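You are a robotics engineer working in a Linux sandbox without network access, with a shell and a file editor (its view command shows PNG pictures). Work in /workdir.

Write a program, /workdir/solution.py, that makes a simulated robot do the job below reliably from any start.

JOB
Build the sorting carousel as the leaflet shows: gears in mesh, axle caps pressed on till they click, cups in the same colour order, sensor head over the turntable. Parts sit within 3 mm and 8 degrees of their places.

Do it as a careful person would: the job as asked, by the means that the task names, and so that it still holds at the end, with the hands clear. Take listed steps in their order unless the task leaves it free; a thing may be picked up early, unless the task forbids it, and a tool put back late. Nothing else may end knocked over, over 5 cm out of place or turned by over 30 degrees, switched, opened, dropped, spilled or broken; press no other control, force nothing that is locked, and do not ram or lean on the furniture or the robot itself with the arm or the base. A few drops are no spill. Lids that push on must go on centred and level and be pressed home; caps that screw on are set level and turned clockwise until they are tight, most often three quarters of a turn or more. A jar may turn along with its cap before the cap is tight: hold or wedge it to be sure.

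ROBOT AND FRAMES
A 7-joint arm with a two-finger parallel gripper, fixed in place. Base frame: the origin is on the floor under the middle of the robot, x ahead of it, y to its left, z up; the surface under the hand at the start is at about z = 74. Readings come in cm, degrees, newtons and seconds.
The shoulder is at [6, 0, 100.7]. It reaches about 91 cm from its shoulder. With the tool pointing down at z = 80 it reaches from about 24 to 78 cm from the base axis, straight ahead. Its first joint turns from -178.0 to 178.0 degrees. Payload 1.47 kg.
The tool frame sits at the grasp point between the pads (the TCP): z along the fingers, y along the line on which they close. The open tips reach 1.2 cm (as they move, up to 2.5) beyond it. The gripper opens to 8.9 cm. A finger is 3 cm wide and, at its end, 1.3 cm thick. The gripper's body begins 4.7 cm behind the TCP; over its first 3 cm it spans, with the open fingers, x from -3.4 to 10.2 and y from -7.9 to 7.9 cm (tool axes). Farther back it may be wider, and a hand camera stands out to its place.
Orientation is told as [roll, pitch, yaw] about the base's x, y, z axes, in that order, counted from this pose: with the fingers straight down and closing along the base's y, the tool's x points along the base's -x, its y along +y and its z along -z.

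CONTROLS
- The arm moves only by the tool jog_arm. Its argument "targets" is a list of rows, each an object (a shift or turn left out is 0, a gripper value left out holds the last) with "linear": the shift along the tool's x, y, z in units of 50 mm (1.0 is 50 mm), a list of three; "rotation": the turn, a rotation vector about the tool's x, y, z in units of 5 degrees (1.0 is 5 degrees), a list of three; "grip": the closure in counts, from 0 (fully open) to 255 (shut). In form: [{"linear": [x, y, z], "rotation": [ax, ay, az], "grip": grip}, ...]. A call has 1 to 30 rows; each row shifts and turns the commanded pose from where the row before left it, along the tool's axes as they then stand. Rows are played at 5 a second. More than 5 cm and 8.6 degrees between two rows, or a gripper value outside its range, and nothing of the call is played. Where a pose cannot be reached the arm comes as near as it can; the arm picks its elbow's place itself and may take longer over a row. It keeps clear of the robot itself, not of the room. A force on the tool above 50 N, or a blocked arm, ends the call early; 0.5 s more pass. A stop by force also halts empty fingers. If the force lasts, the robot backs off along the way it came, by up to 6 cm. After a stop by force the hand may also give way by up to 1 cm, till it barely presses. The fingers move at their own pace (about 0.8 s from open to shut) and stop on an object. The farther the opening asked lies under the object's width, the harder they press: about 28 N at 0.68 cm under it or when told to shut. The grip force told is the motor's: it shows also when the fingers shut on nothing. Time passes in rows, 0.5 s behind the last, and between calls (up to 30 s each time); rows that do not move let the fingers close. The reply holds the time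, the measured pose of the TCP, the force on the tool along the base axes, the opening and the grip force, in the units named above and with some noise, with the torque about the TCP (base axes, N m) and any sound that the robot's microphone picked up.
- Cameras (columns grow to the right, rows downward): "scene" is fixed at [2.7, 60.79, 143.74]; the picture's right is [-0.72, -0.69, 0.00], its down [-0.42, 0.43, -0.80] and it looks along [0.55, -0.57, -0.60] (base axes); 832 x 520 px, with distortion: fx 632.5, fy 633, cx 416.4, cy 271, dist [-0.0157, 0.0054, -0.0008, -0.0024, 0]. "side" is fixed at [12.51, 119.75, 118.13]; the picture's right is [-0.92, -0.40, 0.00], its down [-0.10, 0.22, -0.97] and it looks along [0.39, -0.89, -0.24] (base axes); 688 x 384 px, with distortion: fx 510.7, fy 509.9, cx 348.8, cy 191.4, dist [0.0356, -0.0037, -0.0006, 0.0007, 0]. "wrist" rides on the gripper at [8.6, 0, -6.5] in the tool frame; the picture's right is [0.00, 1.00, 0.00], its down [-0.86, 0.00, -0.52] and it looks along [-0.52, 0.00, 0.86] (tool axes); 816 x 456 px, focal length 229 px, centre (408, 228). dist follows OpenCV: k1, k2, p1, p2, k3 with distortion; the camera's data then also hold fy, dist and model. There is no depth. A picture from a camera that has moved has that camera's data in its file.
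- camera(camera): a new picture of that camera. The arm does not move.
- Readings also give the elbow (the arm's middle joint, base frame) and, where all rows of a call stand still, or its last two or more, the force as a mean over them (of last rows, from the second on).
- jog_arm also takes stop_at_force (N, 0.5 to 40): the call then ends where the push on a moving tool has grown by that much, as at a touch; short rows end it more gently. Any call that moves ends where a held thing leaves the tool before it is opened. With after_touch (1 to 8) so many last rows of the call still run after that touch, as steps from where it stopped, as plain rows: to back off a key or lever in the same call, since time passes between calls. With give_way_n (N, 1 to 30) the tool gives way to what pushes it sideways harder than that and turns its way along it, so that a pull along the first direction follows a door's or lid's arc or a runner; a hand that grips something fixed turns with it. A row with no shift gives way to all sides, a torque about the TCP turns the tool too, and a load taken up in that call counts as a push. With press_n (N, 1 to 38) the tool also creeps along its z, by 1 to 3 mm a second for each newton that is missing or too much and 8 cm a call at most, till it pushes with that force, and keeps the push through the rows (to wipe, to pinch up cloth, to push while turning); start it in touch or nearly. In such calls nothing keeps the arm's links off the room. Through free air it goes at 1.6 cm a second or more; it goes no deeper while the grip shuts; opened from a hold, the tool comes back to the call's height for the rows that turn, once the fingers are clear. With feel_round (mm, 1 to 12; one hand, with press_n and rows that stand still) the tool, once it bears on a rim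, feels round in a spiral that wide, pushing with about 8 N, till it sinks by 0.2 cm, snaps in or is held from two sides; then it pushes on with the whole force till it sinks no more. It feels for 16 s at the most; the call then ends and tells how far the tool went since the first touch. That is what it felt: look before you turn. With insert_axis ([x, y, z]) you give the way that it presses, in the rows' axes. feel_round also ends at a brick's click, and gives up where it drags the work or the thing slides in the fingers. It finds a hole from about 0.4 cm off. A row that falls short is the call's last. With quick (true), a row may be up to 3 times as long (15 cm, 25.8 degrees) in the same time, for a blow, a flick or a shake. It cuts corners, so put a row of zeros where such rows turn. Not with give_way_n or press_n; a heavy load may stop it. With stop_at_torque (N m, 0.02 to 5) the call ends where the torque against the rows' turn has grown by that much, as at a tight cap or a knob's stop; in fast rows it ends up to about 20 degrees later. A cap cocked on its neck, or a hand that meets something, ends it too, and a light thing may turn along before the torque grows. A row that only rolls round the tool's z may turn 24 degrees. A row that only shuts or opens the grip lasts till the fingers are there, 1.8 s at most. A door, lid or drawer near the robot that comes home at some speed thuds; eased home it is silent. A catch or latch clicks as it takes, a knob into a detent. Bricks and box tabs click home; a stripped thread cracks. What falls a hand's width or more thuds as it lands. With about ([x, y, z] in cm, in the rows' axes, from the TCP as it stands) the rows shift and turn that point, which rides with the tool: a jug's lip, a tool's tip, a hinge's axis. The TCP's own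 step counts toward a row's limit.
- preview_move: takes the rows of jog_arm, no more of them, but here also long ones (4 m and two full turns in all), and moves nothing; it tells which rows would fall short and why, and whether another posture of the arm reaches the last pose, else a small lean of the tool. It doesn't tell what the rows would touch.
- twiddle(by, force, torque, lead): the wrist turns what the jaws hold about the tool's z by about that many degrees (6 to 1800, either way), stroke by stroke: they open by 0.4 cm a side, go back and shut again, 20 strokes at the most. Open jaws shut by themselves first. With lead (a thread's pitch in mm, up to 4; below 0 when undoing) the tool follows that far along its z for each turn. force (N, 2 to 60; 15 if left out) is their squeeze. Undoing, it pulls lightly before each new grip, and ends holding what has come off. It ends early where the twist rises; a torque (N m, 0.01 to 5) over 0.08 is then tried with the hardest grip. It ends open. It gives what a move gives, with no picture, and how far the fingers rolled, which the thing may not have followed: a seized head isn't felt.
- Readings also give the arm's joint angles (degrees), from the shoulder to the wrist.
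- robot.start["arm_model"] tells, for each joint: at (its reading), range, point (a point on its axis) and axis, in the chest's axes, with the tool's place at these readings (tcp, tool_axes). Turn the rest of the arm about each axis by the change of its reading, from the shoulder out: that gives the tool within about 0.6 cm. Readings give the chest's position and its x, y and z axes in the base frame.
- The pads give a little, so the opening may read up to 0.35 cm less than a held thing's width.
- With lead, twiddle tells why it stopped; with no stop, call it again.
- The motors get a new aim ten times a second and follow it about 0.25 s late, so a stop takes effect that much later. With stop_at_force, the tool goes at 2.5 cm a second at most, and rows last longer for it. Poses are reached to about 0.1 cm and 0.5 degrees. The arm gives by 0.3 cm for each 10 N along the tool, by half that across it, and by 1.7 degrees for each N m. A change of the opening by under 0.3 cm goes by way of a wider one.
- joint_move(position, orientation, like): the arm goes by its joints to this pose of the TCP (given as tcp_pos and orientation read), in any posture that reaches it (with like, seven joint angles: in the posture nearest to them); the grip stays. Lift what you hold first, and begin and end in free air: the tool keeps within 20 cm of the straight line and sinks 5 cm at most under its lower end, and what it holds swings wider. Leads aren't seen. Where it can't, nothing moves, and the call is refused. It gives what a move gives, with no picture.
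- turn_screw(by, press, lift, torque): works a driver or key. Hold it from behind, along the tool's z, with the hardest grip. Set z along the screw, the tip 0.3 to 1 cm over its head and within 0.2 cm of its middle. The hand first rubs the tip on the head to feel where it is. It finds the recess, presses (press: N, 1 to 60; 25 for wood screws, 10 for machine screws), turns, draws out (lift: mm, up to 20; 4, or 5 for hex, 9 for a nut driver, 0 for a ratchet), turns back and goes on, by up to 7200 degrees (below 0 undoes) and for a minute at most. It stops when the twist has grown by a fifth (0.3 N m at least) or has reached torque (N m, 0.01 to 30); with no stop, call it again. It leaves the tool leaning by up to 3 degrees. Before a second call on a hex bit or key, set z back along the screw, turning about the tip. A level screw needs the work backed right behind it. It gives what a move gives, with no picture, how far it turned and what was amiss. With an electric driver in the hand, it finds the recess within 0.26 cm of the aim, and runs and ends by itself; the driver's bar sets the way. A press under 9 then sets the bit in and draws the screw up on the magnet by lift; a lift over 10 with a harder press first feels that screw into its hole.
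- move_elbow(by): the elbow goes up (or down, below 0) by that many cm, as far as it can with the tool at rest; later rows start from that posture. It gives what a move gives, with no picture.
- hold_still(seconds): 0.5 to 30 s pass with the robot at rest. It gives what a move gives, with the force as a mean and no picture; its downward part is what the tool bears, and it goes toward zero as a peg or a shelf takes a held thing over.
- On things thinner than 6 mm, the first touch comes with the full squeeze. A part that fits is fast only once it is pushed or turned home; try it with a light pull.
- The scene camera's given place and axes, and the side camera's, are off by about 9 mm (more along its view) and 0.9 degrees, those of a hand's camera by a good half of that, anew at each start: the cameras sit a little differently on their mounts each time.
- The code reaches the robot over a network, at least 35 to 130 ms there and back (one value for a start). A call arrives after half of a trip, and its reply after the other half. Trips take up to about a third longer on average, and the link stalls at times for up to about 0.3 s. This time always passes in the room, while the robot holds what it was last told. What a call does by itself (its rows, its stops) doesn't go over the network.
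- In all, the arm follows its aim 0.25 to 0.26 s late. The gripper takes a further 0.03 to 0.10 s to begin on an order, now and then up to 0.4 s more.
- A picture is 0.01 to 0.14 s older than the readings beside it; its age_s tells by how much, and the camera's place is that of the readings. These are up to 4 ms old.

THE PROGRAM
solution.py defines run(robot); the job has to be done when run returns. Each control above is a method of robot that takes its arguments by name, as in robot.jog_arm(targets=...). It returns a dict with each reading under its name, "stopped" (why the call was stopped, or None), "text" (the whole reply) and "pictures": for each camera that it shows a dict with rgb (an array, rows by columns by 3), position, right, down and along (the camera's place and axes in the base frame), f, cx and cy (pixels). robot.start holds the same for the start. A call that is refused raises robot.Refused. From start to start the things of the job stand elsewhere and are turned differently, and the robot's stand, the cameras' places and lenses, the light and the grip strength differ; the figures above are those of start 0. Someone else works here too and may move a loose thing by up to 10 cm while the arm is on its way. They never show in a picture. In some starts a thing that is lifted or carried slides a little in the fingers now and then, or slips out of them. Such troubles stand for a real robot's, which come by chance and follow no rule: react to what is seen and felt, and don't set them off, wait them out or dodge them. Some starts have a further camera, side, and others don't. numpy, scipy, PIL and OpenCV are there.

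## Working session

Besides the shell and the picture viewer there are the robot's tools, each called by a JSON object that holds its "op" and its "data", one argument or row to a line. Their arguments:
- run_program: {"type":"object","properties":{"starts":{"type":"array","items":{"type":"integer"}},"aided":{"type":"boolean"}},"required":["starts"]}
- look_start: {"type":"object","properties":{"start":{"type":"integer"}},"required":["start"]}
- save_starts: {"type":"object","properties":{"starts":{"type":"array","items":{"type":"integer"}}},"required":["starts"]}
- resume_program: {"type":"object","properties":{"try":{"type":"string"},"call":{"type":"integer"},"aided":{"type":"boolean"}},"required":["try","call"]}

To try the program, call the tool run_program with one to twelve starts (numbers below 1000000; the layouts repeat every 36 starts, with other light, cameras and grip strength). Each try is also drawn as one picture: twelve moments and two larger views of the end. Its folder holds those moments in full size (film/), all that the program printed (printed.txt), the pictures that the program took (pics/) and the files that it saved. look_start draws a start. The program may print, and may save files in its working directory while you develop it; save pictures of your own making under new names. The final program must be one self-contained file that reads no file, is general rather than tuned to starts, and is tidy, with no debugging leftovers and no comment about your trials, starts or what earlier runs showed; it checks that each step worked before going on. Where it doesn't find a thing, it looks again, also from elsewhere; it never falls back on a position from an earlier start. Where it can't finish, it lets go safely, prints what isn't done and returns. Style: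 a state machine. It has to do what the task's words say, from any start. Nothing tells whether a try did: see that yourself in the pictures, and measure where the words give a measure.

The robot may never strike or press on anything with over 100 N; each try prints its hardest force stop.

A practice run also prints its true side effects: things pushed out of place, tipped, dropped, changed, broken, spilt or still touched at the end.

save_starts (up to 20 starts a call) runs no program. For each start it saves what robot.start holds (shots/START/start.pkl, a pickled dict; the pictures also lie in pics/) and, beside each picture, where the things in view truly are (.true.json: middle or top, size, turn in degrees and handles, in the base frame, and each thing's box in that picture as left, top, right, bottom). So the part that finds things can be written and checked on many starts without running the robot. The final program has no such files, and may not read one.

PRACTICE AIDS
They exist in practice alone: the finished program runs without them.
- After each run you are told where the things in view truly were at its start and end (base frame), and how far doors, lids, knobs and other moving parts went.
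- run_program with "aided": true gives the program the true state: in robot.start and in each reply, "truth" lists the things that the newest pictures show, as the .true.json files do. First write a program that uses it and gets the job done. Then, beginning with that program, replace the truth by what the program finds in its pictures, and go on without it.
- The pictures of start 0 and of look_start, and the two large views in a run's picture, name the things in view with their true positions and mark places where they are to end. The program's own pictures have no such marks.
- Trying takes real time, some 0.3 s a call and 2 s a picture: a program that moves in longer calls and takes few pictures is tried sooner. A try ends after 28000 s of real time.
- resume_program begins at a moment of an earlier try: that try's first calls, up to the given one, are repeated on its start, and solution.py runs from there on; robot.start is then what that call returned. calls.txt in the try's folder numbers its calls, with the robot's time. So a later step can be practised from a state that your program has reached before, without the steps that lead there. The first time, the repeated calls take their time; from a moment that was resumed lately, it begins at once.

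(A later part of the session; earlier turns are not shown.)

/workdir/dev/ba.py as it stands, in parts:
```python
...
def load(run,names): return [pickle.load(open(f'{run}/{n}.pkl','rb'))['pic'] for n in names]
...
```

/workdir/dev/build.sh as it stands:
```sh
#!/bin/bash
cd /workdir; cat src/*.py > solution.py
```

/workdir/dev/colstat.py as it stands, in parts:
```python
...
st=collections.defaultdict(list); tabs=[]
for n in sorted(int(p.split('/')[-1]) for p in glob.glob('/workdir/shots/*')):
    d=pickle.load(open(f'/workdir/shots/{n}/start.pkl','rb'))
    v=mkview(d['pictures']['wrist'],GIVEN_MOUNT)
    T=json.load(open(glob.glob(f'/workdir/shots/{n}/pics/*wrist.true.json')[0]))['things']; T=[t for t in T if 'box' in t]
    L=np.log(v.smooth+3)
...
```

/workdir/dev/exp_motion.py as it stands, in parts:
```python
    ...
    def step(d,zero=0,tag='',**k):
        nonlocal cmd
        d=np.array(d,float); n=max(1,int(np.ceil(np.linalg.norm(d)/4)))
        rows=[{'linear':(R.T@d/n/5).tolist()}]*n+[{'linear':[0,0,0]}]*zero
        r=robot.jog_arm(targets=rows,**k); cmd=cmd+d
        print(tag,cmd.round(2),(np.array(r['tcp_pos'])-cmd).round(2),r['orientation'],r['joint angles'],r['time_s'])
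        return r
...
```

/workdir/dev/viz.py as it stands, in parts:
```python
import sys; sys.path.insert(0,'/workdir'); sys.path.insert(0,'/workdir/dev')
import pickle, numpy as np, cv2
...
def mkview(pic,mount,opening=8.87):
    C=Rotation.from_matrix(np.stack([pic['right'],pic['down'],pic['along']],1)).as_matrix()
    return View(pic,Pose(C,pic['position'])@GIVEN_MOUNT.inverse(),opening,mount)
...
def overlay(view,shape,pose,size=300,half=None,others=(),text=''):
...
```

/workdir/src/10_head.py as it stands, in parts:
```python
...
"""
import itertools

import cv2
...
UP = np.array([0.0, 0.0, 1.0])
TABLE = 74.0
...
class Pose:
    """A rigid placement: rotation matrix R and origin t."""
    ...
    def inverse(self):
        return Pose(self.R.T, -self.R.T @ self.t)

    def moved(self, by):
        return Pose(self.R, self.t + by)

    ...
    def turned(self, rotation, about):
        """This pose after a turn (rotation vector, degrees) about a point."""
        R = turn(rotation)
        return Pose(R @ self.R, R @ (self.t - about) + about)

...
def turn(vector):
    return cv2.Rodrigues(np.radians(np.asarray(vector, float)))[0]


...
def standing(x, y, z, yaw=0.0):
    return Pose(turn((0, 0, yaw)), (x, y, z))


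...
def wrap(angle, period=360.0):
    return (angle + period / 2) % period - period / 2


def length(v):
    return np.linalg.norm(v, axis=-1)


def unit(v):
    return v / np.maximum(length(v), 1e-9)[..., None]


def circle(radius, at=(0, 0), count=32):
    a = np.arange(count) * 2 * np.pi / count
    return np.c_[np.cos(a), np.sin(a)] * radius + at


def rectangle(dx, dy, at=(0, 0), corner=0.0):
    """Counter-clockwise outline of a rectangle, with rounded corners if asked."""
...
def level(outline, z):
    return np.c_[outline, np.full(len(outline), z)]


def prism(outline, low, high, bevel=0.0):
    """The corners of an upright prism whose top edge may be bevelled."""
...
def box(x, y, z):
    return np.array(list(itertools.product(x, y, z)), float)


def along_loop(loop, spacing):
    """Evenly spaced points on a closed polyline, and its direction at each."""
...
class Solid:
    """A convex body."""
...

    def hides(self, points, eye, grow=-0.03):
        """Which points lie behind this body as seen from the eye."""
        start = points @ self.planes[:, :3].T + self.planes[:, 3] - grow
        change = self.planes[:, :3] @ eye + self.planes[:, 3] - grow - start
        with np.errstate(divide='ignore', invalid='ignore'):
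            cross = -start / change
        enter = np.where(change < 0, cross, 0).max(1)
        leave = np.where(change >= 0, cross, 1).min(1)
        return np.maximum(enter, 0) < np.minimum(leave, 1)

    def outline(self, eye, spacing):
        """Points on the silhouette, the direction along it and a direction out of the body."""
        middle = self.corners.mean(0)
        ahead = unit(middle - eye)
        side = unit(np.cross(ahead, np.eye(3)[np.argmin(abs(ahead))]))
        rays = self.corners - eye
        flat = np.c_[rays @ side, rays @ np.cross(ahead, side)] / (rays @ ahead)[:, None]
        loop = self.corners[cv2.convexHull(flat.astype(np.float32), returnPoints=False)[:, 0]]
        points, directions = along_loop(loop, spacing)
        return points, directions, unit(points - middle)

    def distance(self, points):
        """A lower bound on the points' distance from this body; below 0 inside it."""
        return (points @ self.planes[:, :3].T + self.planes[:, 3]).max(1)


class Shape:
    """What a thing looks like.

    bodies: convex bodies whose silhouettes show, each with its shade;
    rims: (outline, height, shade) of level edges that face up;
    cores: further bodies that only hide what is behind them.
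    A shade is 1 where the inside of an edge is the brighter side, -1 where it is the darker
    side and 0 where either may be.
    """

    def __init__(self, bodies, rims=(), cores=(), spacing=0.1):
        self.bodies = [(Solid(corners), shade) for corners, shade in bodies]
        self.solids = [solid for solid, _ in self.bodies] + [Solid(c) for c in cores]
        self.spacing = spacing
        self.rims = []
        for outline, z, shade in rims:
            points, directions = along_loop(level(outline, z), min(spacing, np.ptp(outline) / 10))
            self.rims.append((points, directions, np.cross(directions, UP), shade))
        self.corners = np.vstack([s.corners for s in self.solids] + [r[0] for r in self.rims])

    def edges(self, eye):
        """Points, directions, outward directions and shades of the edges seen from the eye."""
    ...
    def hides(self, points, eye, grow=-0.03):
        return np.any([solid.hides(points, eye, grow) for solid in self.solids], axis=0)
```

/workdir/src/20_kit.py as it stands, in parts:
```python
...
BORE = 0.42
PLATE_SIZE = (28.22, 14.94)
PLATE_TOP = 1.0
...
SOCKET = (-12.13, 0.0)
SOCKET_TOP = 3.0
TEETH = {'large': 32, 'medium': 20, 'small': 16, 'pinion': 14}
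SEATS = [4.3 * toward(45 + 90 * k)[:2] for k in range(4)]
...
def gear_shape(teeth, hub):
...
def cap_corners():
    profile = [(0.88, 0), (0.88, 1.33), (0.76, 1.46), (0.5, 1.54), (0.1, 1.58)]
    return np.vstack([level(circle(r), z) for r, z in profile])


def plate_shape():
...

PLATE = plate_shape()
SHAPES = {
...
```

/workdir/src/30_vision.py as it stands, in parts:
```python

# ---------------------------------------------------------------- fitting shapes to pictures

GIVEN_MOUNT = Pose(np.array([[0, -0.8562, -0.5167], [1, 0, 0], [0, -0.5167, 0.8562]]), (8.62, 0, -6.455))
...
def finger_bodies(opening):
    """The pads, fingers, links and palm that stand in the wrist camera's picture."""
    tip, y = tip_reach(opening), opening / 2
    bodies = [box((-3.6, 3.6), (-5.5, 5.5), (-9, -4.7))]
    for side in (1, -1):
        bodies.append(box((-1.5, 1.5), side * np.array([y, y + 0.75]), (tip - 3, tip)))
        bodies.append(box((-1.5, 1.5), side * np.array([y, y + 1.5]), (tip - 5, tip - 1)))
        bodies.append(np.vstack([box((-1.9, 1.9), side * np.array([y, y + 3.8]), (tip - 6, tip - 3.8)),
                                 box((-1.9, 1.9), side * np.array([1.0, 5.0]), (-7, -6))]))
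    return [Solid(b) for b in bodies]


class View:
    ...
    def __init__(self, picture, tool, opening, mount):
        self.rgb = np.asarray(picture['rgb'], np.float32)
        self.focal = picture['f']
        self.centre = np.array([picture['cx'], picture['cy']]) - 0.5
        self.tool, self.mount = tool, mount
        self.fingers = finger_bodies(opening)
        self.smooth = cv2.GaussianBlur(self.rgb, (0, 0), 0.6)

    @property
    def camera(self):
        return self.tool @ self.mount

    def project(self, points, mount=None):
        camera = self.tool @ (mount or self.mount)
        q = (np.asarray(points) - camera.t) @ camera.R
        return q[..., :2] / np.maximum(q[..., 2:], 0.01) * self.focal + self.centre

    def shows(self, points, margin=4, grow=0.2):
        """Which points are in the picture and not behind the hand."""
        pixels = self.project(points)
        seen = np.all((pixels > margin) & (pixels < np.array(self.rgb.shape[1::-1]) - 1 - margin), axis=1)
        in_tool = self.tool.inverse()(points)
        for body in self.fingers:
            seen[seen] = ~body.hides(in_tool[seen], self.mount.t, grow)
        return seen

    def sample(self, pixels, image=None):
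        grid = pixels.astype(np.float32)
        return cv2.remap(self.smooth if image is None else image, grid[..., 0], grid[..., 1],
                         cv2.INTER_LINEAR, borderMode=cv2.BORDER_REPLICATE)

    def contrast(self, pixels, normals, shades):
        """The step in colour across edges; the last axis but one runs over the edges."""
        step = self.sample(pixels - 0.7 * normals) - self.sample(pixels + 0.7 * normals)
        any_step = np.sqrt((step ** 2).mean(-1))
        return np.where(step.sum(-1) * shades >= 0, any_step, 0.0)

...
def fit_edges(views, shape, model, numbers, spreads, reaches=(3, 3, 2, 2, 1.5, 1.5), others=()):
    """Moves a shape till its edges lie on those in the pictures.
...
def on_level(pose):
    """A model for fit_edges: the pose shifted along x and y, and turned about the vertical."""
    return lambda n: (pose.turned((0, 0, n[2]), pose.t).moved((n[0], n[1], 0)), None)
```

```bash
cd /workdir && python - <<'E'
s=open('src/20_kit.py').read()
head=s[:s.index('PLATE = plate_shape()')]
tail='''def cup_shape():
    return Shape([(prism(circle(1.99, count=48), 0, 2.4), 0)], [(circle(1.8, count=48), 2.4, -1)])


class Kind:
    """A kind of part.

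    period: the turn after which it looks the same (0: round);
    hold: how far above its foot the fingertips belong;
    grips: (direction of the camera, width, place between the fingers) in its own frame.
    """

    def __init__(self, name, shape, colour, period, hold, grips):
        self.name, self.shape, self.colour = name, shape, colour
        self.period, self.hold, self.grips = period, hold, grips


def all_round(width, step=15.0, first=0.0):
    return [(angle, width, (0, 0)) for angle in np.arange(first, 360, step)]


def across_and_along(width, span, across_at, along_at):
    return ([(angle, width, (across_at, 0)) for angle in (0, 180)]
            + [(angle, span, (along_at, 0)) for angle in (90, 270)])


PLATE = plate_shape()
BUSH = Shape([(prism(circle(0.885), 0, 1.38), 0)], [(circle(0.43), 1.28, -1)], spacing=0.06)
CAP = Shape([(cap_corners(), -1)], spacing=0.06)
TURNTABLE = Shape([(prism(circle(6.69, count=64), 0, 0.45), 0)],
                  [(circle(1.39), 3, 1), (circle(BORE), 3, -1)]
                  + [(circle(r, at), 1.05, shade) for at in SEATS for r, shade in ((2.05, -1), (2.34, 1))],
                  [prism(circle(1.39), 0.45, 3)], 0.2)
CRANK = Shape([(prism(rectangle(5.08, 2.59, (1.24, 0), 0.64), 0, 1, 0.05), 0),
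               (prism(circle(0.75, (2.79, 0)), 1, 3.58, 0.2), 0)], [(rectangle(1.66, 1.66), 1, 0)])
MAST = Shape([(np.vstack([prism(rectangle(1.4, 1.4), 0.11, 10.2, 0.11), level(rectangle(1.18, 1.18), 0)]), 0)])
HEAD = Shape([(prism(rectangle(6.78, 2.38, (2.2, 0)), 0, 2.4, 0.05), 0)], [(circle(0.815, (4.29, 0)), 2.42, -1)])
CUP_COLOURS = {'red': 'red', 'green': 'green', 'blue': 'blue', 'yellow': 'gold'}
KINDS = {kind.name: kind for kind in [
    Kind('bush', BUSH, 'gold', 0, 0.3, all_round(1.77)),
    Kind('cap', CAP, 'dark', 0, 0.35, all_round(1.76)),
    Kind('large gear', gear_shape(TEETH['large'], True), 'green', 90, 1.3, all_round(2.5)),
    Kind('medium gear', gear_shape(TEETH['medium'], False), 'orange', 18, 0.3, all_round(5.45, 18, 9)),
    Kind('small gear', gear_shape(TEETH['small'], False), 'purple', 22.5, 0.35, all_round(4.43, 22.5, 11.25)),
    Kind('pinion', gear_shape(TEETH['pinion'], True), 'pale', 180, 1.3, all_round(2.5)),
    Kind('turntable', TURNTABLE, 'pale', 90, 1.4, all_round(2.78)),
    Kind('crank', CRANK, 'dark', 360, 0.25, across_and_along(2.59, 5.08, 0.5, 1.24)),
    Kind('mast', MAST, 'pale', 90, 6.0, all_round(1.4, 90)),
    Kind('sensor head', HEAD, 'teal', 360, 0.7, across_and_along(2.38, 6.78, 0.8, 2.2)),
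    *[Kind(f'{name} cup', cup_shape(), colour, 0, 1.0, all_round(3.98)) for name, colour in CUP_COLOURS.items()],
]}
'''
open('src/20_kit.py','w').write(head+tail)
E
cat > src/35_find.py <<'E'


# ---------------------------------------------------------------- finding things

HUES = {'red': (-15, 20), 'orange': (-50, 12), 'gold': (-79, 17), 'green': (-140, 22),
        'teal': (180, 12), 'blue': (153, 15), 'purple': (63, 25)}
GREY = np.array([-0.06, 0.15])
LYING = turn((0, 90, 0))


def colour_masks(view, table_colour):
    """Which pixels have which colour, judged against the colour of the table."""
    shade = np.log(view.smooth + 3) - np.log(table_colour + 3)
    brightness = shade.mean(-1)
    tint = shade[..., ::2] - shade[..., 1:2]
    off_grey = tint - GREY
    hue, strength = np.degrees(np.arctan2(off_grey[..., 1], off_grey[..., 0])), length(off_grey)
    masks = {name: (abs(wrap(hue - middle)) < width) & (strength > 0.45) for name, (middle, width) in HUES.items()}
    masks['table'] = (length(tint) < 0.16) & (tint[..., 1] < 0.075) & (abs(brightness + 0.1) < 0.5)
    masks['pale'] = (strength < 0.1) & (tint[..., 1] >= 0.075) & (brightness > -0.8)
    masks['dark'] = (brightness < -0.65) & (strength < 0.3)
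    return {name: mask & view.open_view for name, mask in masks.items()}


def plan_view(view, frame, xs, ys):
    """The pixels at which a level grid in the frame appears, and whether the picture shows them."""
    pixels = view.project(frame(level(np.array(list(itertools.product(xs, ys))), 0))).reshape(len(xs), len(ys), 2)
    return pixels, view.mask_at(view.open_view, pixels)


def find_plate(view):
    """The plate's pose: a dark rectangle of its size, with the bright socket at one end."""
    cell, xs, ys = 0.5, np.arange(10, 110, 0.5), np.arange(-75, 75, 0.5)
    pixels, seen = plan_view(view, standing(0, 0, TABLE + PLATE_TOP / 2), xs, ys)
    brightness = view.sample(pixels).mean(-1)
    dark = np.where(seen, brightness < 0.58 * np.median(brightness[seen]), 0.4).astype(np.float32)
    around = np.array(list(itertools.product(np.arange(-20, 20.1, cell), repeat=2)))
    best = (0, 0, 0, 0)
    for yaw in range(0, 180, 3):
        outside = (abs(standing(0, 0, 0, -yaw)(level(around, 0))[:, :2]) - np.divide(PLATE_SIZE, 2)).max(1)
        inner, band = outside < 0, (outside > 0) & (outside < 2.5)
        kernel = (inner / inner.sum() - band / band.sum()).reshape(81, 81).astype(np.float32)
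        score = cv2.filter2D(dark, -1, kernel)
        i, j = np.unravel_index(score.argmax(), score.shape)
        best = max(best, (score[i, j], xs[i], ys[j], yaw))
    if best[0] < 0.45:
        return None
    fits = [fit_edges([view], PLATE, on_level(standing(best[1], best[2], TABLE, best[3] + half)),
                      np.zeros(3), (1, 1, 4), (8, 6, 4, 3, 3)) for half in (0, 180)]
    socket = level(along_loop(level(rectangle(2, 2, SOCKET), 0), 0.3)[0][:, :2], SOCKET_TOP)
    return max((fit.pose for fit in fits), key=lambda pose: view.sample(view.project(pose(socket))[None]).mean())


def calibrate(views, plate):
    """The plate's pose and the camera's mount that explain all the views of the plate."""
    def model(n):
        return (standing(plate.t[0] + n[0], plate.t[1] + n[1], TABLE + n[2], plate.yaw + n[3]),
                GIVEN_MOUNT @ Pose(turn(n[4:7]), n[7:10]))
    fit = fit_edges(views, PLATE, model, np.zeros(10), (2, 2, 0.005, 3, 1, 1, 1, 0.7, 0.7, 0.7),
                    (14, 10, 8, 6, 4, 3, 2, 1.5, 1.5, 1.5))
    return fit, model(fit.numbers)[1]


def table_colour_around(views, plate):
    ring = plate(along_loop(level(rectangle(PLATE_SIZE[0] + 6, PLATE_SIZE[1] + 6), 0), 0.5)[0])
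    return np.median(np.vstack([view.sample(view.project(ring)[None])[0][view.shows(ring)] for view in views]), 0)


class Part:
    """A part where it was last seen; sureness is 0 to 1, distance that of the camera then."""

    def __init__(self, kind, pose, sureness=1.0, distance=0.0):
        self.kind, self.pose, self.sureness, self.distance = kind, pose, sureness, distance

    @property
    def corners(self):
        return self.pose(self.kind.shape.corners)

    @property
    def middle(self):
        return self.pose(self.kind.shape.middle)


def resting(shape, attitude, yaw, place):
    """The pose of a shape that rests in this attitude with its middle over the place."""
    R = turn((0, 0, yaw)) @ attitude
    middle = R @ shape.middle
    return Pose(R, place - (middle[0], middle[1], (shape.corners @ R[2]).min()))


def best_start(view, shape, poses, reach, others=()):
    """Of these poses, each shifted by up to reach pixels, the one on the strongest edges."""
    shifts = np.array(list(itertools.product(range(-reach, reach + 1), repeat=2)), float)
    best, best_score = poses[0], 0
    for pose in poses:
        own, normals, shades = view.edges(shape, pose, others)
        if len(own) < 10:
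            continue
        contrast = view.contrast(view.project(pose(own)) + shifts[:, None], normals[None], shades)
        scores = (contrast / (contrast + 20)).mean(1)
        if scores.max() > best_score:
            middle = pose(shape.middle)
            shifted = view.on_plane(view.project(middle) + shifts[scores.argmax()], middle[2])
            best, best_score = pose.moved(shifted - middle), scores.max()
    return best


def judge(view, masks, kind, fit):
    """How sure it is, from 0 to 1, that a fitted outline is a loose part of this kind."""
    outline = view.silhouette(kind.shape, fit.pose)
    inside = (outline > 0) & view.open_view
    ring = (cv2.dilate(outline, np.ones((13, 13))) > cv2.dilate(outline, np.ones((7, 7)))) & view.open_view
    if fit.count < 30 or not inside.any() or not ring.any():
        return 0.0
    own = masks[kind.colour] | masks['red'] if kind.name == 'crank' else masks[kind.colour]
    return fit.match * min(1, own[inside].mean() / 0.65) * min(1, (masks['table'] & ~own)[ring].mean() / 0.4)


def blobs(mask):
    """The middle (column, row) and the area of each patch in a mask."""
    closed = cv2.morphologyEx(mask.astype(np.uint8), cv2.MORPH_CLOSE, np.ones((3, 3)))
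    _, _, stats, middles = cv2.connectedComponentsWithStats(cv2.morphologyEx(closed, cv2.MORPH_OPEN, np.ones((3, 3))))
    return [(middle, area) for middle, area in zip(middles[1:], stats[1:, cv2.CC_STAT_AREA]) if area >= 25]


def find_parts(view, masks, kind, floor, wanted):
    """The loose parts of a kind in the picture, at places that pass the test wanted."""
    shape, found = kind.shape, []
    attitude, period = (LYING, 180) if kind.name == 'mast' else (np.eye(3), kind.period)
    mask = masks[kind.colour] | masks['red'] if kind.name == 'crank' else masks[kind.colour]
    for pixel, area in blobs(mask):
        height = resting(shape, attitude, 0, np.zeros(3))(shape.middle)[2]
        place = view.on_plane(pixel, floor + height) - height * UP
        if not wanted(place):
            continue
        rows, columns = np.nonzero(view.silhouette(shape, resting(shape, attitude, 0, place)))
        if not 0.4 * len(rows) < area < 2.2 * len(rows):
            continue
        place = view.on_plane(2 * pixel - (columns.mean(), rows.mean()), floor + height) - height * UP
        yaws = np.arange(0, period, 2.5 if shape.spacing == 0.08 else 6) if period else [0]
        start = best_start(view, shape, [resting(shape, attitude, yaw, place) for yaw in yaws], 3)
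        fit = fit_edges([view], shape, on_level(start), np.zeros(3), (0.5, 0.5, 5 if period else 0.01))
        found.append(Part(kind, fit.pose, judge(view, masks, kind, fit), length(place - view.camera.t)))
    return [part for part in found if part.sureness > 0.3]
E
python - <<'E'
s=open('/workdir/src/30_vision.py').read()
s=s.replace('''        self.smooth = cv2.GaussianBlur(self.rgb, (0, 0), 0.6)
''','''        self.smooth = cv2.GaussianBlur(self.rgb, (0, 0), 0.6)
''')
s=s.replace('''    def shows(self, points''','''    def on_plane(self, pixels, z):
        """Where the rays through the pixels meet the level plane at height z."""
        flat = (np.asarray(pixels) - self.centre) / self.focal
        rays = np.concatenate([flat, np.ones_like(flat[..., :1])], -1) @ self.camera.R.T
        return self.camera.t + rays * (z - self.camera.t[2]) / np.minimum(rays[..., 2:], -0.01)

    def fill(self, bodies):
        """A mask of the pixels that convex bodies, each given by its corners, cover."""
        mask = np.zeros(self.rgb.shape[:2], np.uint8)
        for corners in bodies:
            pixels = np.clip(self.project(corners), -2e4, 2e4)
            cv2.fillConvexPoly(mask, cv2.convexHull((pixels * 16).round().astype(np.int32)), 1, shift=4)
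        return mask

    def silhouette(self, shape, pose):
        return self.fill(pose(solid.corners) for solid in shape.solids)

    @functools.cached_property
    def open_view(self):
        """The pixels in which the hand does not stand."""
        return cv2.dilate(self.fill(self.tool(body.corners) for body in self.fingers), np.ones((7, 7))) == 0

    @staticmethod
    def mask_at(mask, pixels):
        grid = np.clip(pixels, -9, 9999).astype(np.float32)
        return cv2.remap(mask.astype(np.uint8), grid[..., 0], grid[..., 1], cv2.INTER_NEAREST) > 0

    def shows(self, points''')
s=s.replace("bodies = [box((-3.6, 3.6), (-5.5, 5.5), (-9, -4.7))]","bodies = [box((-3.6, 3.6), (-5.5, 5.5), (-8, -4.7))]")
open('/workdir/src/30_vision.py','w').write(s)
s=open('/workdir/src/10_head.py').read()
s=s.replace("import itertools\n","import functools\nimport itertools\n")
s=s.replace('''[r[0] for r in self.rims])
''','''[r[0] for r in self.rims])
        self.middle = (self.corners.min(0) + self.corners.max(0)).round(2) / 2
''')
open('/workdir/src/10_head.py','w').write(s)
E
dev/build.sh; cat > dev/test_start.py <<'E'
import sys; sys.path.insert(0,'/workdir/dev')
from viz import *
import glob, json, time
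NAMES={'brass bush':'bush','crank handle':'crank','square mast':'mast'}
ims=[]
for n in sorted(int(p.split('/')[-1]) for p in glob.glob('/workdir/shots/*')):
    d=pickle.load(open(f'/workdir/shots/{n}/start.pkl','rb'))
    v=mkview(d['pictures']['wrist'],GIVEN_MOUNT)
    T=json.load(open(glob.glob(f'/workdir/shots/{n}/pics/*wrist.true.json')[0]))['things']
    t=time.time(); P=find_plate(v); t1=time.time()-t
    if P is None: print(n,'NO PLATE'); continue
    tc=table_colour_around([v],P); masks=colour_masks(v,tc)
    inv=P.inverse()
    def wanted(p):
        q=inv(p); return abs(q[0])<55 and -35<q[1]<25
    t=time.time(); out=[]
    for k in KINDS.values():
        for p in find_parts(v,masks,k,TABLE,wanted):
            tt=[x for x in T if NAMES.get(x['name'],x['name'].replace(' sorting',''))==k.name]
            e=min([length(p.middle[:2]-x['centre'][:2]) for x in tt]+[99])
            out.append((k.name,round(p.sureness,2),e,inv(p.middle)[:2].round()))
    good=[o for o in out if o[2]<2]
    print(n,P.t.round(1),round(P.yaw),round(t1,1),round(time.time()-t,1),'good',len(good),'/',len([x for x in T if 'box' in x]),'min',min(o[1] for o in good),'caps',[o[1] for o in out if o[0]=='cap'],'false',[(o[0],o[1],o[3].tolist()) for o in out if o[2]>=2 and o[0]!='cap'])
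    px,seen=plan_view(v,P,np.arange(-70,70,.35),np.arange(-40,45,.35))
    im=v.sample(px).astype(np.uint8); im[v.mask_at(masks['table'],px)]//=np.array([2,1,2],np.uint8); im[~seen]=0
    im=np.ascontiguousarray(im.transpose(1,0,2)[::-1,:,::-1]); cv2.putText(im,str(n),(2,12),0,0.4,(0,0,255),1); ims.append(im)
grid(ims[:16],4)
E
python dev/test_start.py
```

```text
0 [66.3 -0.4 74. ] -90 0.5 15.5 good 15 / 16 min 0.6 caps [1.0, 0.88, 1.0, 1.0] false [('pinion', 0.47, [-52.0, -21.0]), ('pinion', np.float64(0.42), [-53.0, -17.0]), ('pinion', np.float64(0.36), [-53.0, -7.0]), ('pinion', np.float64(0.32), [-53.0, -3.0]), ('pinion', np.float64(0.36), [-13.0, 1.0]), ('pinion', 0.43, [-53.0, 8.0]), ('crank', 0.47, [-36.0, -18.0]), ('mast', np.float64(0.6), [-55.0, -20.0]), ('mast', np.float64(0.68), [-55.0, -16.0]), ('mast', np.float64(0.71), [-55.0, -7.0]), ('mast', np.float64(0.49), [-55.0, -3.0]), ('mast', np.float64(0.43), [37.0, 0.0]), ('mast', np.float64(0.38), [-13.0, 2.0]), ('mast', 0.52, [-54.0, 10.0]), ('red cup', np.float64(0.31), [-55.0, -11.0]), ('green cup', 0.46, [27.0, -3.0])]Traceback (most recent call last):
  File "/workdir/dev/test_start.py", line 23, in <module>
    print(n,P.t.round(1),round(P.yaw),round(t1,1),round(time.time()-t,1),'good',len(good),'/',len([x for x in T if 'box' in x]),'min',min(o[1] for o in good),'caps',[o[1] for o in out if o[0]=='cap'],'false',[(o[0],o[1],o[3].tolist()) for o in out if o[2]>=2 and o[0]!='cap'])
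                                                                                                                                      ~~~^^^^^^^^^^^^^^^^^^^^
ValueError: min() iterable argument is empty
```

```bash
cd /workdir && cat > tmp/prof.py <<'E'
import sys; sys.path.insert(0,'/workdir/dev')
from viz import *
import cProfile,pstats
d=pickle.load(open(f'/workdir/shots/0/start.pkl','rb'))
v=mkview(d['pictures']['wrist'],GIVEN_MOUNT)
P=find_plate(v); tc=table_colour_around([v],P); masks=colour_masks(v,tc); inv=P.inverse()
def wanted(p):
    q=inv(p); return abs(q[0])<55 and -35<q[1]<25
def f():
    for k in KINDS.values(): find_parts(v,masks,k,TABLE,wanted)
cProfile.run('f()','/workdir/tmp/p'); pstats.Stats('/workdir/tmp/p').sort_stats('cumtime').print_stats(14)
d=pickle.load(open(f'/workdir/shots/1/start.pkl','rb'))
v=mkview(d['pictures']['wrist'],GIVEN_MOUNT)
P=find_plate(v); print(P.t,P.yaw,table_colour_around([v],P))
cv2.imwrite('/workdir/tmp/a.png',overlay(v,PLATE,P,600,300))
E
python tmp/prof.py | cut -c1-150 | grep -v '^$'; nproc; python -c "import numpy; print(numpy.__version__)"; env | grep -i thread
```

```text
Mon Dec 21 11:09:37 2026    /workdir/tmp/p
         1885860 function calls in 18.907 seconds
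   Ordered by: cumulative time
   List reduced from 170 to 14 due to restriction <14>
   ncalls  tottime  percall  cumtime  percall filename:lineno(function)
        1    0.000    0.000   18.906   18.906 {built-in method builtins.exec}
        1    0.000    0.000   18.906   18.906 <string>:1(<module>)
        1    0.000    0.000   18.906   18.906 /workdir/tmp/prof.py:9(f)
       14    0.023    0.002   18.906    1.350 /workdir/solution.py:585(find_parts)
       60    0.856    0.014   15.657    0.261 /workdir/solution.py:550(best_start)
     2085    0.340    0.000   11.921    0.006 /workdir/solution.py:384(edges)
     2085    0.350    0.000    6.143    0.003 /workdir/solution.py:181(edges)
    18963    3.495    0.000    5.361    0.000 /workdir/solution.py:134(hides)
     2085    0.745    0.000    4.341    0.002 /workdir/solution.py:378(contrast)
     2085    0.591    0.000    4.257    0.002 /workdir/solution.py:364(shows)
    78573    3.760    0.000    3.760    0.000 {method 'reduce' of 'numpy.ufunc' objects}
     3418    0.332    0.000    3.359    0.001 /workdir/solution.py:144(outline)
       60    0.173    0.003    2.521    0.042 /workdir/solution.py:420(fit_edges)
     2085    0.039    0.000    2.192    0.001 /workdir/solution.py:192(hides)
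[ 9.486  5.472 74.   ] -89.66973429207074 [154.143 164.256 172.582]
2
2.3.5
```

View /workdir/tmp/a.png

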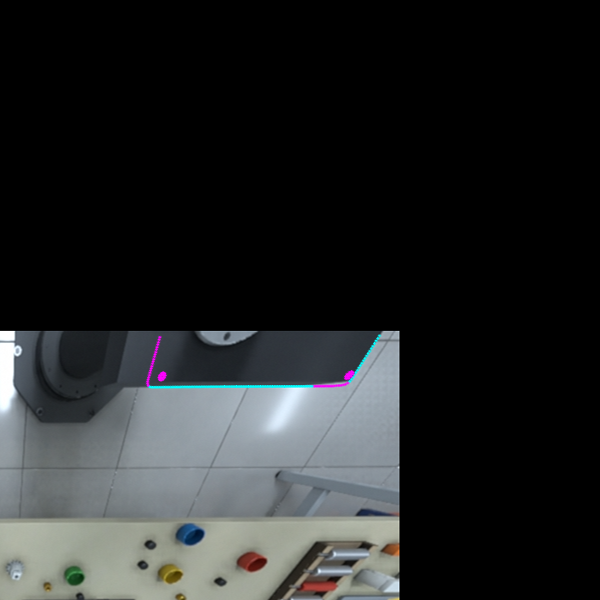

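```bash
cd /workdir && python - <<'E'
s=open('src/10_head.py').read()
s=s.replace('''    def hides(self, points, eye, grow=-0.03):
        """Which points lie behind this body as seen from the eye."""
        start = points @ self.planes[:, :3].T + self.planes[:, 3] - grow
        change = self.planes[:, :3] @ eye + self.planes[:, 3] - grow - start
        with np.errstate(divide='ignore', invalid='ignore'):
            cross = -start / change
        enter = np.where(change < 0, cross, 0).max(1)
        leave = np.where(change >= 0, cross, 1).min(1)
        return np.maximum(enter, 0) < np.minimum(leave, 1)
''','''    def hides(self, points, eye, grow=-0.03):
        """Which points lie behind this body as seen from the eye."""
        normals, offsets = self.planes[:, :3], self.planes[:, 3:] - grow
        start = normals @ points.T + offsets
        change = normals @ eye[:, None] + offsets - start
        with np.errstate(divide='ignore', invalid='ignore'):
            cross = -start / change
        enter = np.where(change < 0, cross, 0).max(0)
        leave = np.where(change >= 0, cross, 1).min(0)
        return np.maximum(enter, 0) < np.minimum(leave, 1)
''')
s=s.replace('''        side = unit(np.cross(ahead, np.eye(3)[np.argmin(abs(ahead))]))
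        rays = self.corners - eye
        flat = np.c_[rays @ side, rays @ np.cross(ahead, side)] / (rays @ ahead)[:, None]
        loop = self.corners[cv2.convexHull(flat.astype(np.float32), returnPoints=False)[:, 0]]
''','''        rays = self.corners - eye
        flat = np.delete(rays / (rays @ ahead)[:, None], np.argmax(abs(ahead)), axis=1)
        loop = self.corners[cv2.convexHull(flat.astype(np.float32), returnPoints=False)[:, 0]]
''')
s=s[:s.index('''
    def distance(self, points):''')]+s[s.index('''

class Shape:'''):]
s=s.replace('''    return np.linalg.norm(v, axis=-1)''','''    return np.sqrt(np.einsum('...i,...i', v, v))''')
open('src/10_head.py','w').write(s)

s=open('src/30_vision.py').read()
a=s.index('    def shows(self'); b=s.index('    def sample(')
s=s[:a]+'''    def shows(self, points):
        return self.mask_at(self.open_view, self.project(points)[None])[0]

'''+s[b:]
s=s.replace('''        """The pixels in which the hand does not stand."""
        return cv2.dilate(self.fill(self.tool(body.corners) for body in self.fingers), np.ones((7, 7))) == 0
''','''        """The pixels that are clear of the hand and of the picture's border."""
        hand = self.fill(self.tool(body) for body in self.fingers)
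        return cv2.dilate(hand, np.ones((5, 5)), borderType=cv2.BORDER_CONSTANT, borderValue=1) == 0
''')
s=s.replace("cv2.remap(mask.astype(np.uint8)","cv2.remap(mask.view(np.uint8)")
s=s.replace("    return [Solid(b) for b in bodies]","    return bodies")
s=s.replace('''        any_step = np.sqrt((step ** 2).mean(-1))
        return np.where(step.sum(-1) * shades >= 0, any_step, 0.0)''','''        return np.where(step @ np.ones(3, np.float32) * shades >= 0, length(step) / np.sqrt(3), 0.0)''')
open('src/30_vision.py','w').write(s)

s=open('src/20_kit.py').read()
s=s.replace('''    period: the turn after which it looks the same (0: round);''','''    period: the turn after which it looks the same (0: round); pitch: that of its teeth;''')
s=s.replace('''    def __init__(self, name, shape, colour, period, hold, grips):
        self.name, self.shape, self.colour = name, shape, colour
        self.period, self.hold, self.grips = period, hold, grips
''','''    def __init__(self, name, shape, colour, period, hold, grips):
        self.name, self.shape, self.colour = name, shape, colour
        self.period, self.hold, self.grips = period, hold, grips
        self.pitch = 360 / TEETH[name] if name in TEETH else None
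''')
for n in ('large','medium','small'):
    s=s.replace(f"'{n}':",f"'{n} gear':").replace(f"TEETH['{n}']",f"TEETH['{n} gear']")
open('src/20_kit.py','w').write(s)

s=open('src/35_find.py').read()
a=s.index('def find_plate'); b=s.index('def calibrate')
s=s[:a]+'''def find_plate(view):
    """The plate's pose: a dark rectangle of its size, with the bright socket at one end."""
    xs, ys = np.arange(5, 105, 0.5), np.arange(-90, 90, 0.5)
    pixels, seen = plan_view(view, standing(0, 0, TABLE + PLATE_TOP / 2), xs, ys)
    brightness = view.sample(pixels).mean(-1)
    dark = np.where(seen, brightness < 0.58 * np.median(brightness[seen]), 0.4).astype(np.float32)
    in_reach = abs(np.hypot(xs[:, None], ys) - 65) < 25
    around = level(np.array(list(itertools.product(np.linspace(-20, 20, 81), repeat=2))), 0)
    best = (0, 0, 0, 0)
    for yaw in range(0, 180, 3):
        outside = (abs(standing(0, 0, 0, -yaw)(around)[:, :2]) - np.divide(PLATE_SIZE, 2)).max(1)
        inner, band = outside < 0, (outside > 0) & (outside < 2.5)
        kernel = (inner / inner.sum() - band / band.sum()).reshape(81, 81).astype(np.float32)
        score = cv2.filter2D(dark, -1, kernel) * in_reach
        i, j = np.unravel_index(score.argmax(), score.shape)
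        best = max(best, (score[i, j], xs[i], ys[j], yaw))
    score, x, y, yaw = best
    if score < 0.45:
        return None
    poses = [fit_edges([view], PLATE, on_level(standing(x, y, TABLE, yaw + half)),
                       np.zeros(3), (1, 1, 4), (8, 6, 4, 3, 3)).pose for half in (0, 180)]
    socket = along_loop(level(rectangle(2, 2, SOCKET), SOCKET_TOP), 0.3)[0]
    return max(poses, key=lambda pose: view.sample(view.project(pose(socket))[None]).mean())


'''+s[b:]
a=s.index('def best_start'); b=s.index('def judge')
s=s[:a]+'''def best_start(view, shape, poses, reach, others=()):
    """Of these poses, each shifted by up to reach pixels, the one on the strongest edges."""
    shifts = np.array(list(itertools.product(range(-reach, reach + 1), repeat=2)), float)
    best, best_score = poses[0], 0
    for pose in poses:
        own, normals, shades = view.edges(shape, pose, others)
        if len(own) < 10:
            continue
        contrast = view.contrast(view.project(pose(own)) + shifts[:, None], normals[None], shades)
        scores = (contrast / (contrast + 20)).mean(1)
        if scores.max() > best_score:
            middle = pose(shape.middle)
            shifted = view.on_plane(view.project(middle) + shifts[scores.argmax()], middle[2])
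            best, best_score = pose.moved(shifted - middle), scores.max()
    return best


def spun(pose, shape, angles):
    return [pose.turned((0, 0, angle), pose(shape.middle)) for angle in angles]


def fit_resting(view, kind, guess, period, reach=3, others=()):
    """Fits a part that rests near the guess, turned any way about the vertical."""
    shape = kind.shape
    angles = np.arange(6) * kind.pitch / 6 if kind.pitch else np.arange(0, period or 1, 8)
    start = best_start(view, shape, spun(guess, shape, angles), reach, others)
    fit = fit_edges([view], shape, on_level(start), np.zeros(3), (0.5, 0.5, 5 if period else 0.01), others=others)
    if kind.pitch:
        fit.pose = best_start(view, shape, spun(fit.pose, shape, np.arange(0, period - 1, kind.pitch)), 0, others)
    return fit


'''+s[b:]
s=s.replace('''        yaws = np.arange(0, period, 2.5 if shape.spacing == 0.08 else 6) if period else [0]
        start = best_start(view, shape, [resting(shape, attitude, yaw, place) for yaw in yaws], 3)
        fit = fit_edges([view], shape, on_level(start), np.zeros(3), (0.5, 0.5, 5 if period else 0.01))
''','''        fit = fit_resting(view, kind, resting(shape, attitude, 0, place), period)
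''')
s=s.replace("part.sureness > 0.3","part.sureness > 0.45")
s=s.replace("[ring].mean() / 0.4)","[ring].mean() / 0.6)")
open('src/35_find.py','w').write(s)
s=open('dev/test_start.py').read()
s=s.replace("min(o[1] for o in good)","min([(float(o[1]),o[0]) for o in good]+[(9,'')])").replace("round(p.sureness,2)","round(float(p.sureness),2)").replace("'good',len(good),'/',len([x for x in T if 'box' in x])","'good',len(good),'/',len([x for x in T if 'box' in x and v.shows(np.array([x['centre']]))[0]])")
open('dev/test_start.py','w').write(s)
E
dev/build.sh; python dev/test_start.py
```

```text
0 [66.3 -0.4 74. ] -90 0.8 6.4 good 16 / 16 min (0.59, 'sensor head') caps [1.0, 0.88, 1.0, 1.0] false [('pinion', 0.48, [-52.0, -21.0]), ('crank', 0.49, [-36.0, -18.0]), ('mast', 0.45, [-55.0, -16.0]), ('mast', 0.48, [-55.0, -7.0]), ('mast', 0.59, [-54.0, 10.0])]
1 [ 65.2 -10.   74. ] -90 0.8 5.4 good 12 / 15 min (0.45, 'bush') caps [0.6, 0.57, 0.5] false [('turntable', 0.55, [-30.0, 9.0]), ('mast', 0.46, [39.0, 16.0])]
2 [60.7 -5.8 74. ] -91 0.8 5.7 good 15 / 16 min (0.53, 'bush') caps [0.99, 0.68, 0.59, 0.71] false [('mast', 0.61, [-54.0, -21.0]), ('mast', 0.48, [-54.0, -16.0]), ('mast', 0.52, [-54.0, -7.0])]
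3 [ 61.6 -10.7  74. ] -90 0.7 5.4 good 16 / 16 min (0.55, 'mast') caps [0.96, 1.0, 1.0, 0.58, 1.0] false [('mast', 0.71, [-54.0, -21.0])]
4 [66.6  4.9 74. ] -90 0.7 6.0 good 16 / 16 min (0.69, 'red cup') caps [1.0, 1.0, 1.0, 1.0] false []
5 [53.  31.5 74. ] -46 0.8 4.6 good 10 / 13 min (0.64, 'turntable') caps [1.0, 0.94, 0.88, 0.92] false [('mast', 0.52, [-54.0, 10.0]), ('green cup', 0.59, [25.0, 4.0])]
6 [60.4  9.  74. ] -89 0.8 4.9 good 10 / 14 min (0.49, 'sensor head') caps [0.6, 0.52, 0.56] false [('small gear', 0.67, [40.0, 6.0])]
7 [66.2 -5.3 74. ] -90 0.8 4.3 good 15 / 15 min (0.62, 'turntable') caps [0.99, 0.89, 0.95, 0.98] false []
8 [61.5 -0.5 74. ] -90 0.8 5.6 good 16 / 16 min (0.64, 'mast') caps [1.0, 1.0, 1.0, 1.0] false [('mast', 0.49, [-54.0, 10.0])]
9 [60.2 -5.1 74. ] -90 0.6 3.8 good 15 / 16 min (0.5, 'bush') caps [1.0, 1.0, 1.0, 1.0] false [('mast', 0.66, [-56.0, 9.0]), ('mast', 0.45, [39.0, 17.0])]
10 [60.2  9.5 74. ] -90 0.7 5.4 good 16 / 16 min (0.52, 'mast') caps [0.76, 1.0, 0.99, 0.57] false []
11 [66. 10. 74.] -89 0.7 4.3 good 15 / 16 min (0.53, 'yellow cup') caps [0.75, 0.89, 0.87, 0.79] false []
12 [55.2  4.9 74. ] -90 0.8 5.1 good 16 / 16 min (0.63, 'blue cup') caps [0.82, 1.0, 1.0, 0.95] false [('mast', 0.73, [-55.0, -8.0]), ('mast', 0.58, [-55.0, -3.0]), ('mast', 0.48, [-54.0, 5.0]), ('mast', 0.5, [-54.0, 10.0])]
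13 [61.3 -1.1 74. ] -90 0.8 4.9 good 16 / 16 min (0.59, 'sensor head') caps [0.97, 1.0, 1.0, 0.91] false [('mast', 0.47, [-53.0, -20.0]), ('mast', 0.48, [-53.0, -16.0]), ('mast', 0.45, [-53.0, -7.0])]
14 [70.8 -5.4 74. ] -89 0.7 5.1 good 11 / 14 min (0.49, 'green cup') caps [0.57, 0.46, 0.65, 0.5] false [('mast', 0.53, [-54.0, -20.0]), ('mast', 0.51, [-53.0, 8.0])]
15 [56.2  4.5 74. ] -89 0.5 3.8 good 16 / 16 min (0.55, 'red cup') caps [1.0, 1.0, 0.99, 1.0] false [('mast', 0.47, [-53.0, -21.0]), ('mast', 0.5, [-53.0, 10.0])]
16 [60.7  5.2 74. ] -90 0.5 3.9 good 15 / 15 min (0.62, 'red cup') caps [1.0, 0.87, 0.97, 0.94] false [('pinion', 0.56, [-29.0, 8.0]), ('crank', 0.53, [-38.0, 5.0]), ('mast', 0.6, [-53.0, -20.0]), ('mast', 0.52, [-53.0, 10.0])]
17 [60.8 -5.2 74. ] -90 0.5 3.3 good 15 / 15 min (0.54, 'blue cup') caps [0.73, 0.72, 0.73, 0.68] false [('mast', 0.62, [-54.0, -20.0]), ('mast', 0.46, [-54.0, 8.0]), ('green cup', 0.46, [18.0, 6.0])]
18 [ 65.5 -10.5  74. ] -90 0.6 3.9 good 15 / 15 min (0.64, 'green cup') caps [1.0, 1.0, 1.0, 0.89] false [('mast', 0.64, [-54.0, -20.0]), ('mast', 0.53, [34.0, 2.0]), ('green cup', 0.53, [20.0, 4.0])]
19 [60.7  4.6 74. ] -90 0.6 3.8 good 16 / 16 min (0.77, 'bush') caps [1.0, 1.0, 1.0] false []
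20 [55.8 -1.2 74. ] -90 0.5 3.7 good 15 / 16 min (0.48, 'yellow cup') caps [0.76, 0.73, 1.0] false [('mast', 0.74, [-21.0, 23.0])]
21 [57.2 -4.6 74. ] -90 0.8 4.3 good 10 / 16 min (0.51, 'large gear') caps [0.91, 0.76, 0.74, 0.61, 0.76] false [('bush', 0.66, [-23.0, -5.0]), ('bush', 0.64, [-26.0, 1.0]), ('turntable', 0.49, [-33.0, 13.0]), ('red cup', 0.91, [-30.0, -6.0]), ('green cup', 0.74, [-12.0, -14.0]), ('blue cup', 0.9, [-40.0, -14.0])]
22 [55.6 -1.  74. ] -90 0.7 6.2 good 16 / 16 min (0.62, 'mast') caps [1.0, 1.0, 1.0, 1.0] false [('mast', 0.47, [-54.0, -8.0]), ('mast', 0.5, [-13.0, 2.0])]
23 [ 61.1 -10.4  74. ] -90 0.7 4.8 good 15 / 15 min (0.49, 'blue cup') caps [0.65, 0.88, 0.71, 1.0] false []
36 [65.4  0.  74. ] 89 0.7 5.7 good 9 / 16 min (0.67, 'red cup') caps [1.0, 0.98, 1.0] false [('bush', 0.96, [-22.0, -6.0]), ('bush', 0.86, [-17.0, -10.0]), ('large gear', 0.79, [-27.0, 3.0]), ('medium gear', 0.86, [-32.0, -7.0]), ('pinion', 0.74, [-36.0, 0.0]), ('pinion', 0.64, [24.0, -34.0]), ('mast', 0.74, [52.0, 20.0]), ('mast', 0.69, [-36.0, 0.0]), ('mast', 0.67, [24.0, -36.0]), ('sensor head', 0.57, [-38.0, 11.0])]
37 [ 66.3 -10.   74. ] -91 0.7 4.7 good 15 / 16 min (0.49, 'mast') caps [0.82, 0.93] false [('mast', 0.55, [-54.0, -21.0]), ('mast', 0.47, [-54.0, -16.0]), ('mast', 0.76, [28.0, 20.0])]
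38 [60.6 -4.4 74. ] -89 0.7 5.1 good 11 / 12 min (0.67, 'blue cup') caps [0.93, 1.0, 0.86] false [('mast', 0.83, [-52.0, -20.0]), ('mast', 0.51, [-52.0, 9.0])]
72 [67.1 -0.7 74. ] -90 0.7 3.9 good 14 / 14 min (0.57, 'turntable') caps [0.8, 0.77, 0.83, 0.69] false [('mast', 0.6, [-55.0, -20.0])]
73 [ 65.5 -10.3  74. ] -90 0.6 3.9 good 12 / 12 min (0.46, 'large gear') caps [1.0, 1.0, 1.0] false [('mast', 0.68, [-52.0, -20.0]), ('mast', 0.53, [19.0, -16.0]), ('mast', 0.51, [-52.0, 7.0]), ('mast', 0.56, [-52.0, 9.0])]
108 [66.7 -2.6 74. ] 90 0.6 5.1 good 6 / 15 min (0.69, 'turntable') caps [1.0, 1.0, 1.0] false [('bush', 0.97, [-29.0, 12.0]), ('bush', 0.89, [-23.0, -7.0]), ('bush', 0.86, [-18.0, -11.0]), ('large gear', 0.74, [-29.0, 3.0]), ('medium gear', 0.68, [-35.0, -8.0]), ('medium gear', 0.46, [38.0, -27.0]), ('pinion', 0.73, [-39.0, -0.0]), ('pinion', 0.6, [25.0, -37.0]), ('crank', 0.86, [-19.0, 22.0]), ('mast', 0.52, [54.0, 20.0]), ('mast', 0.82, [-32.0, 18.0]), ('mast', 0.7, [-40.0, -1.0]), ('sensor head', 0.96, [-40.0, 11.0])]
```

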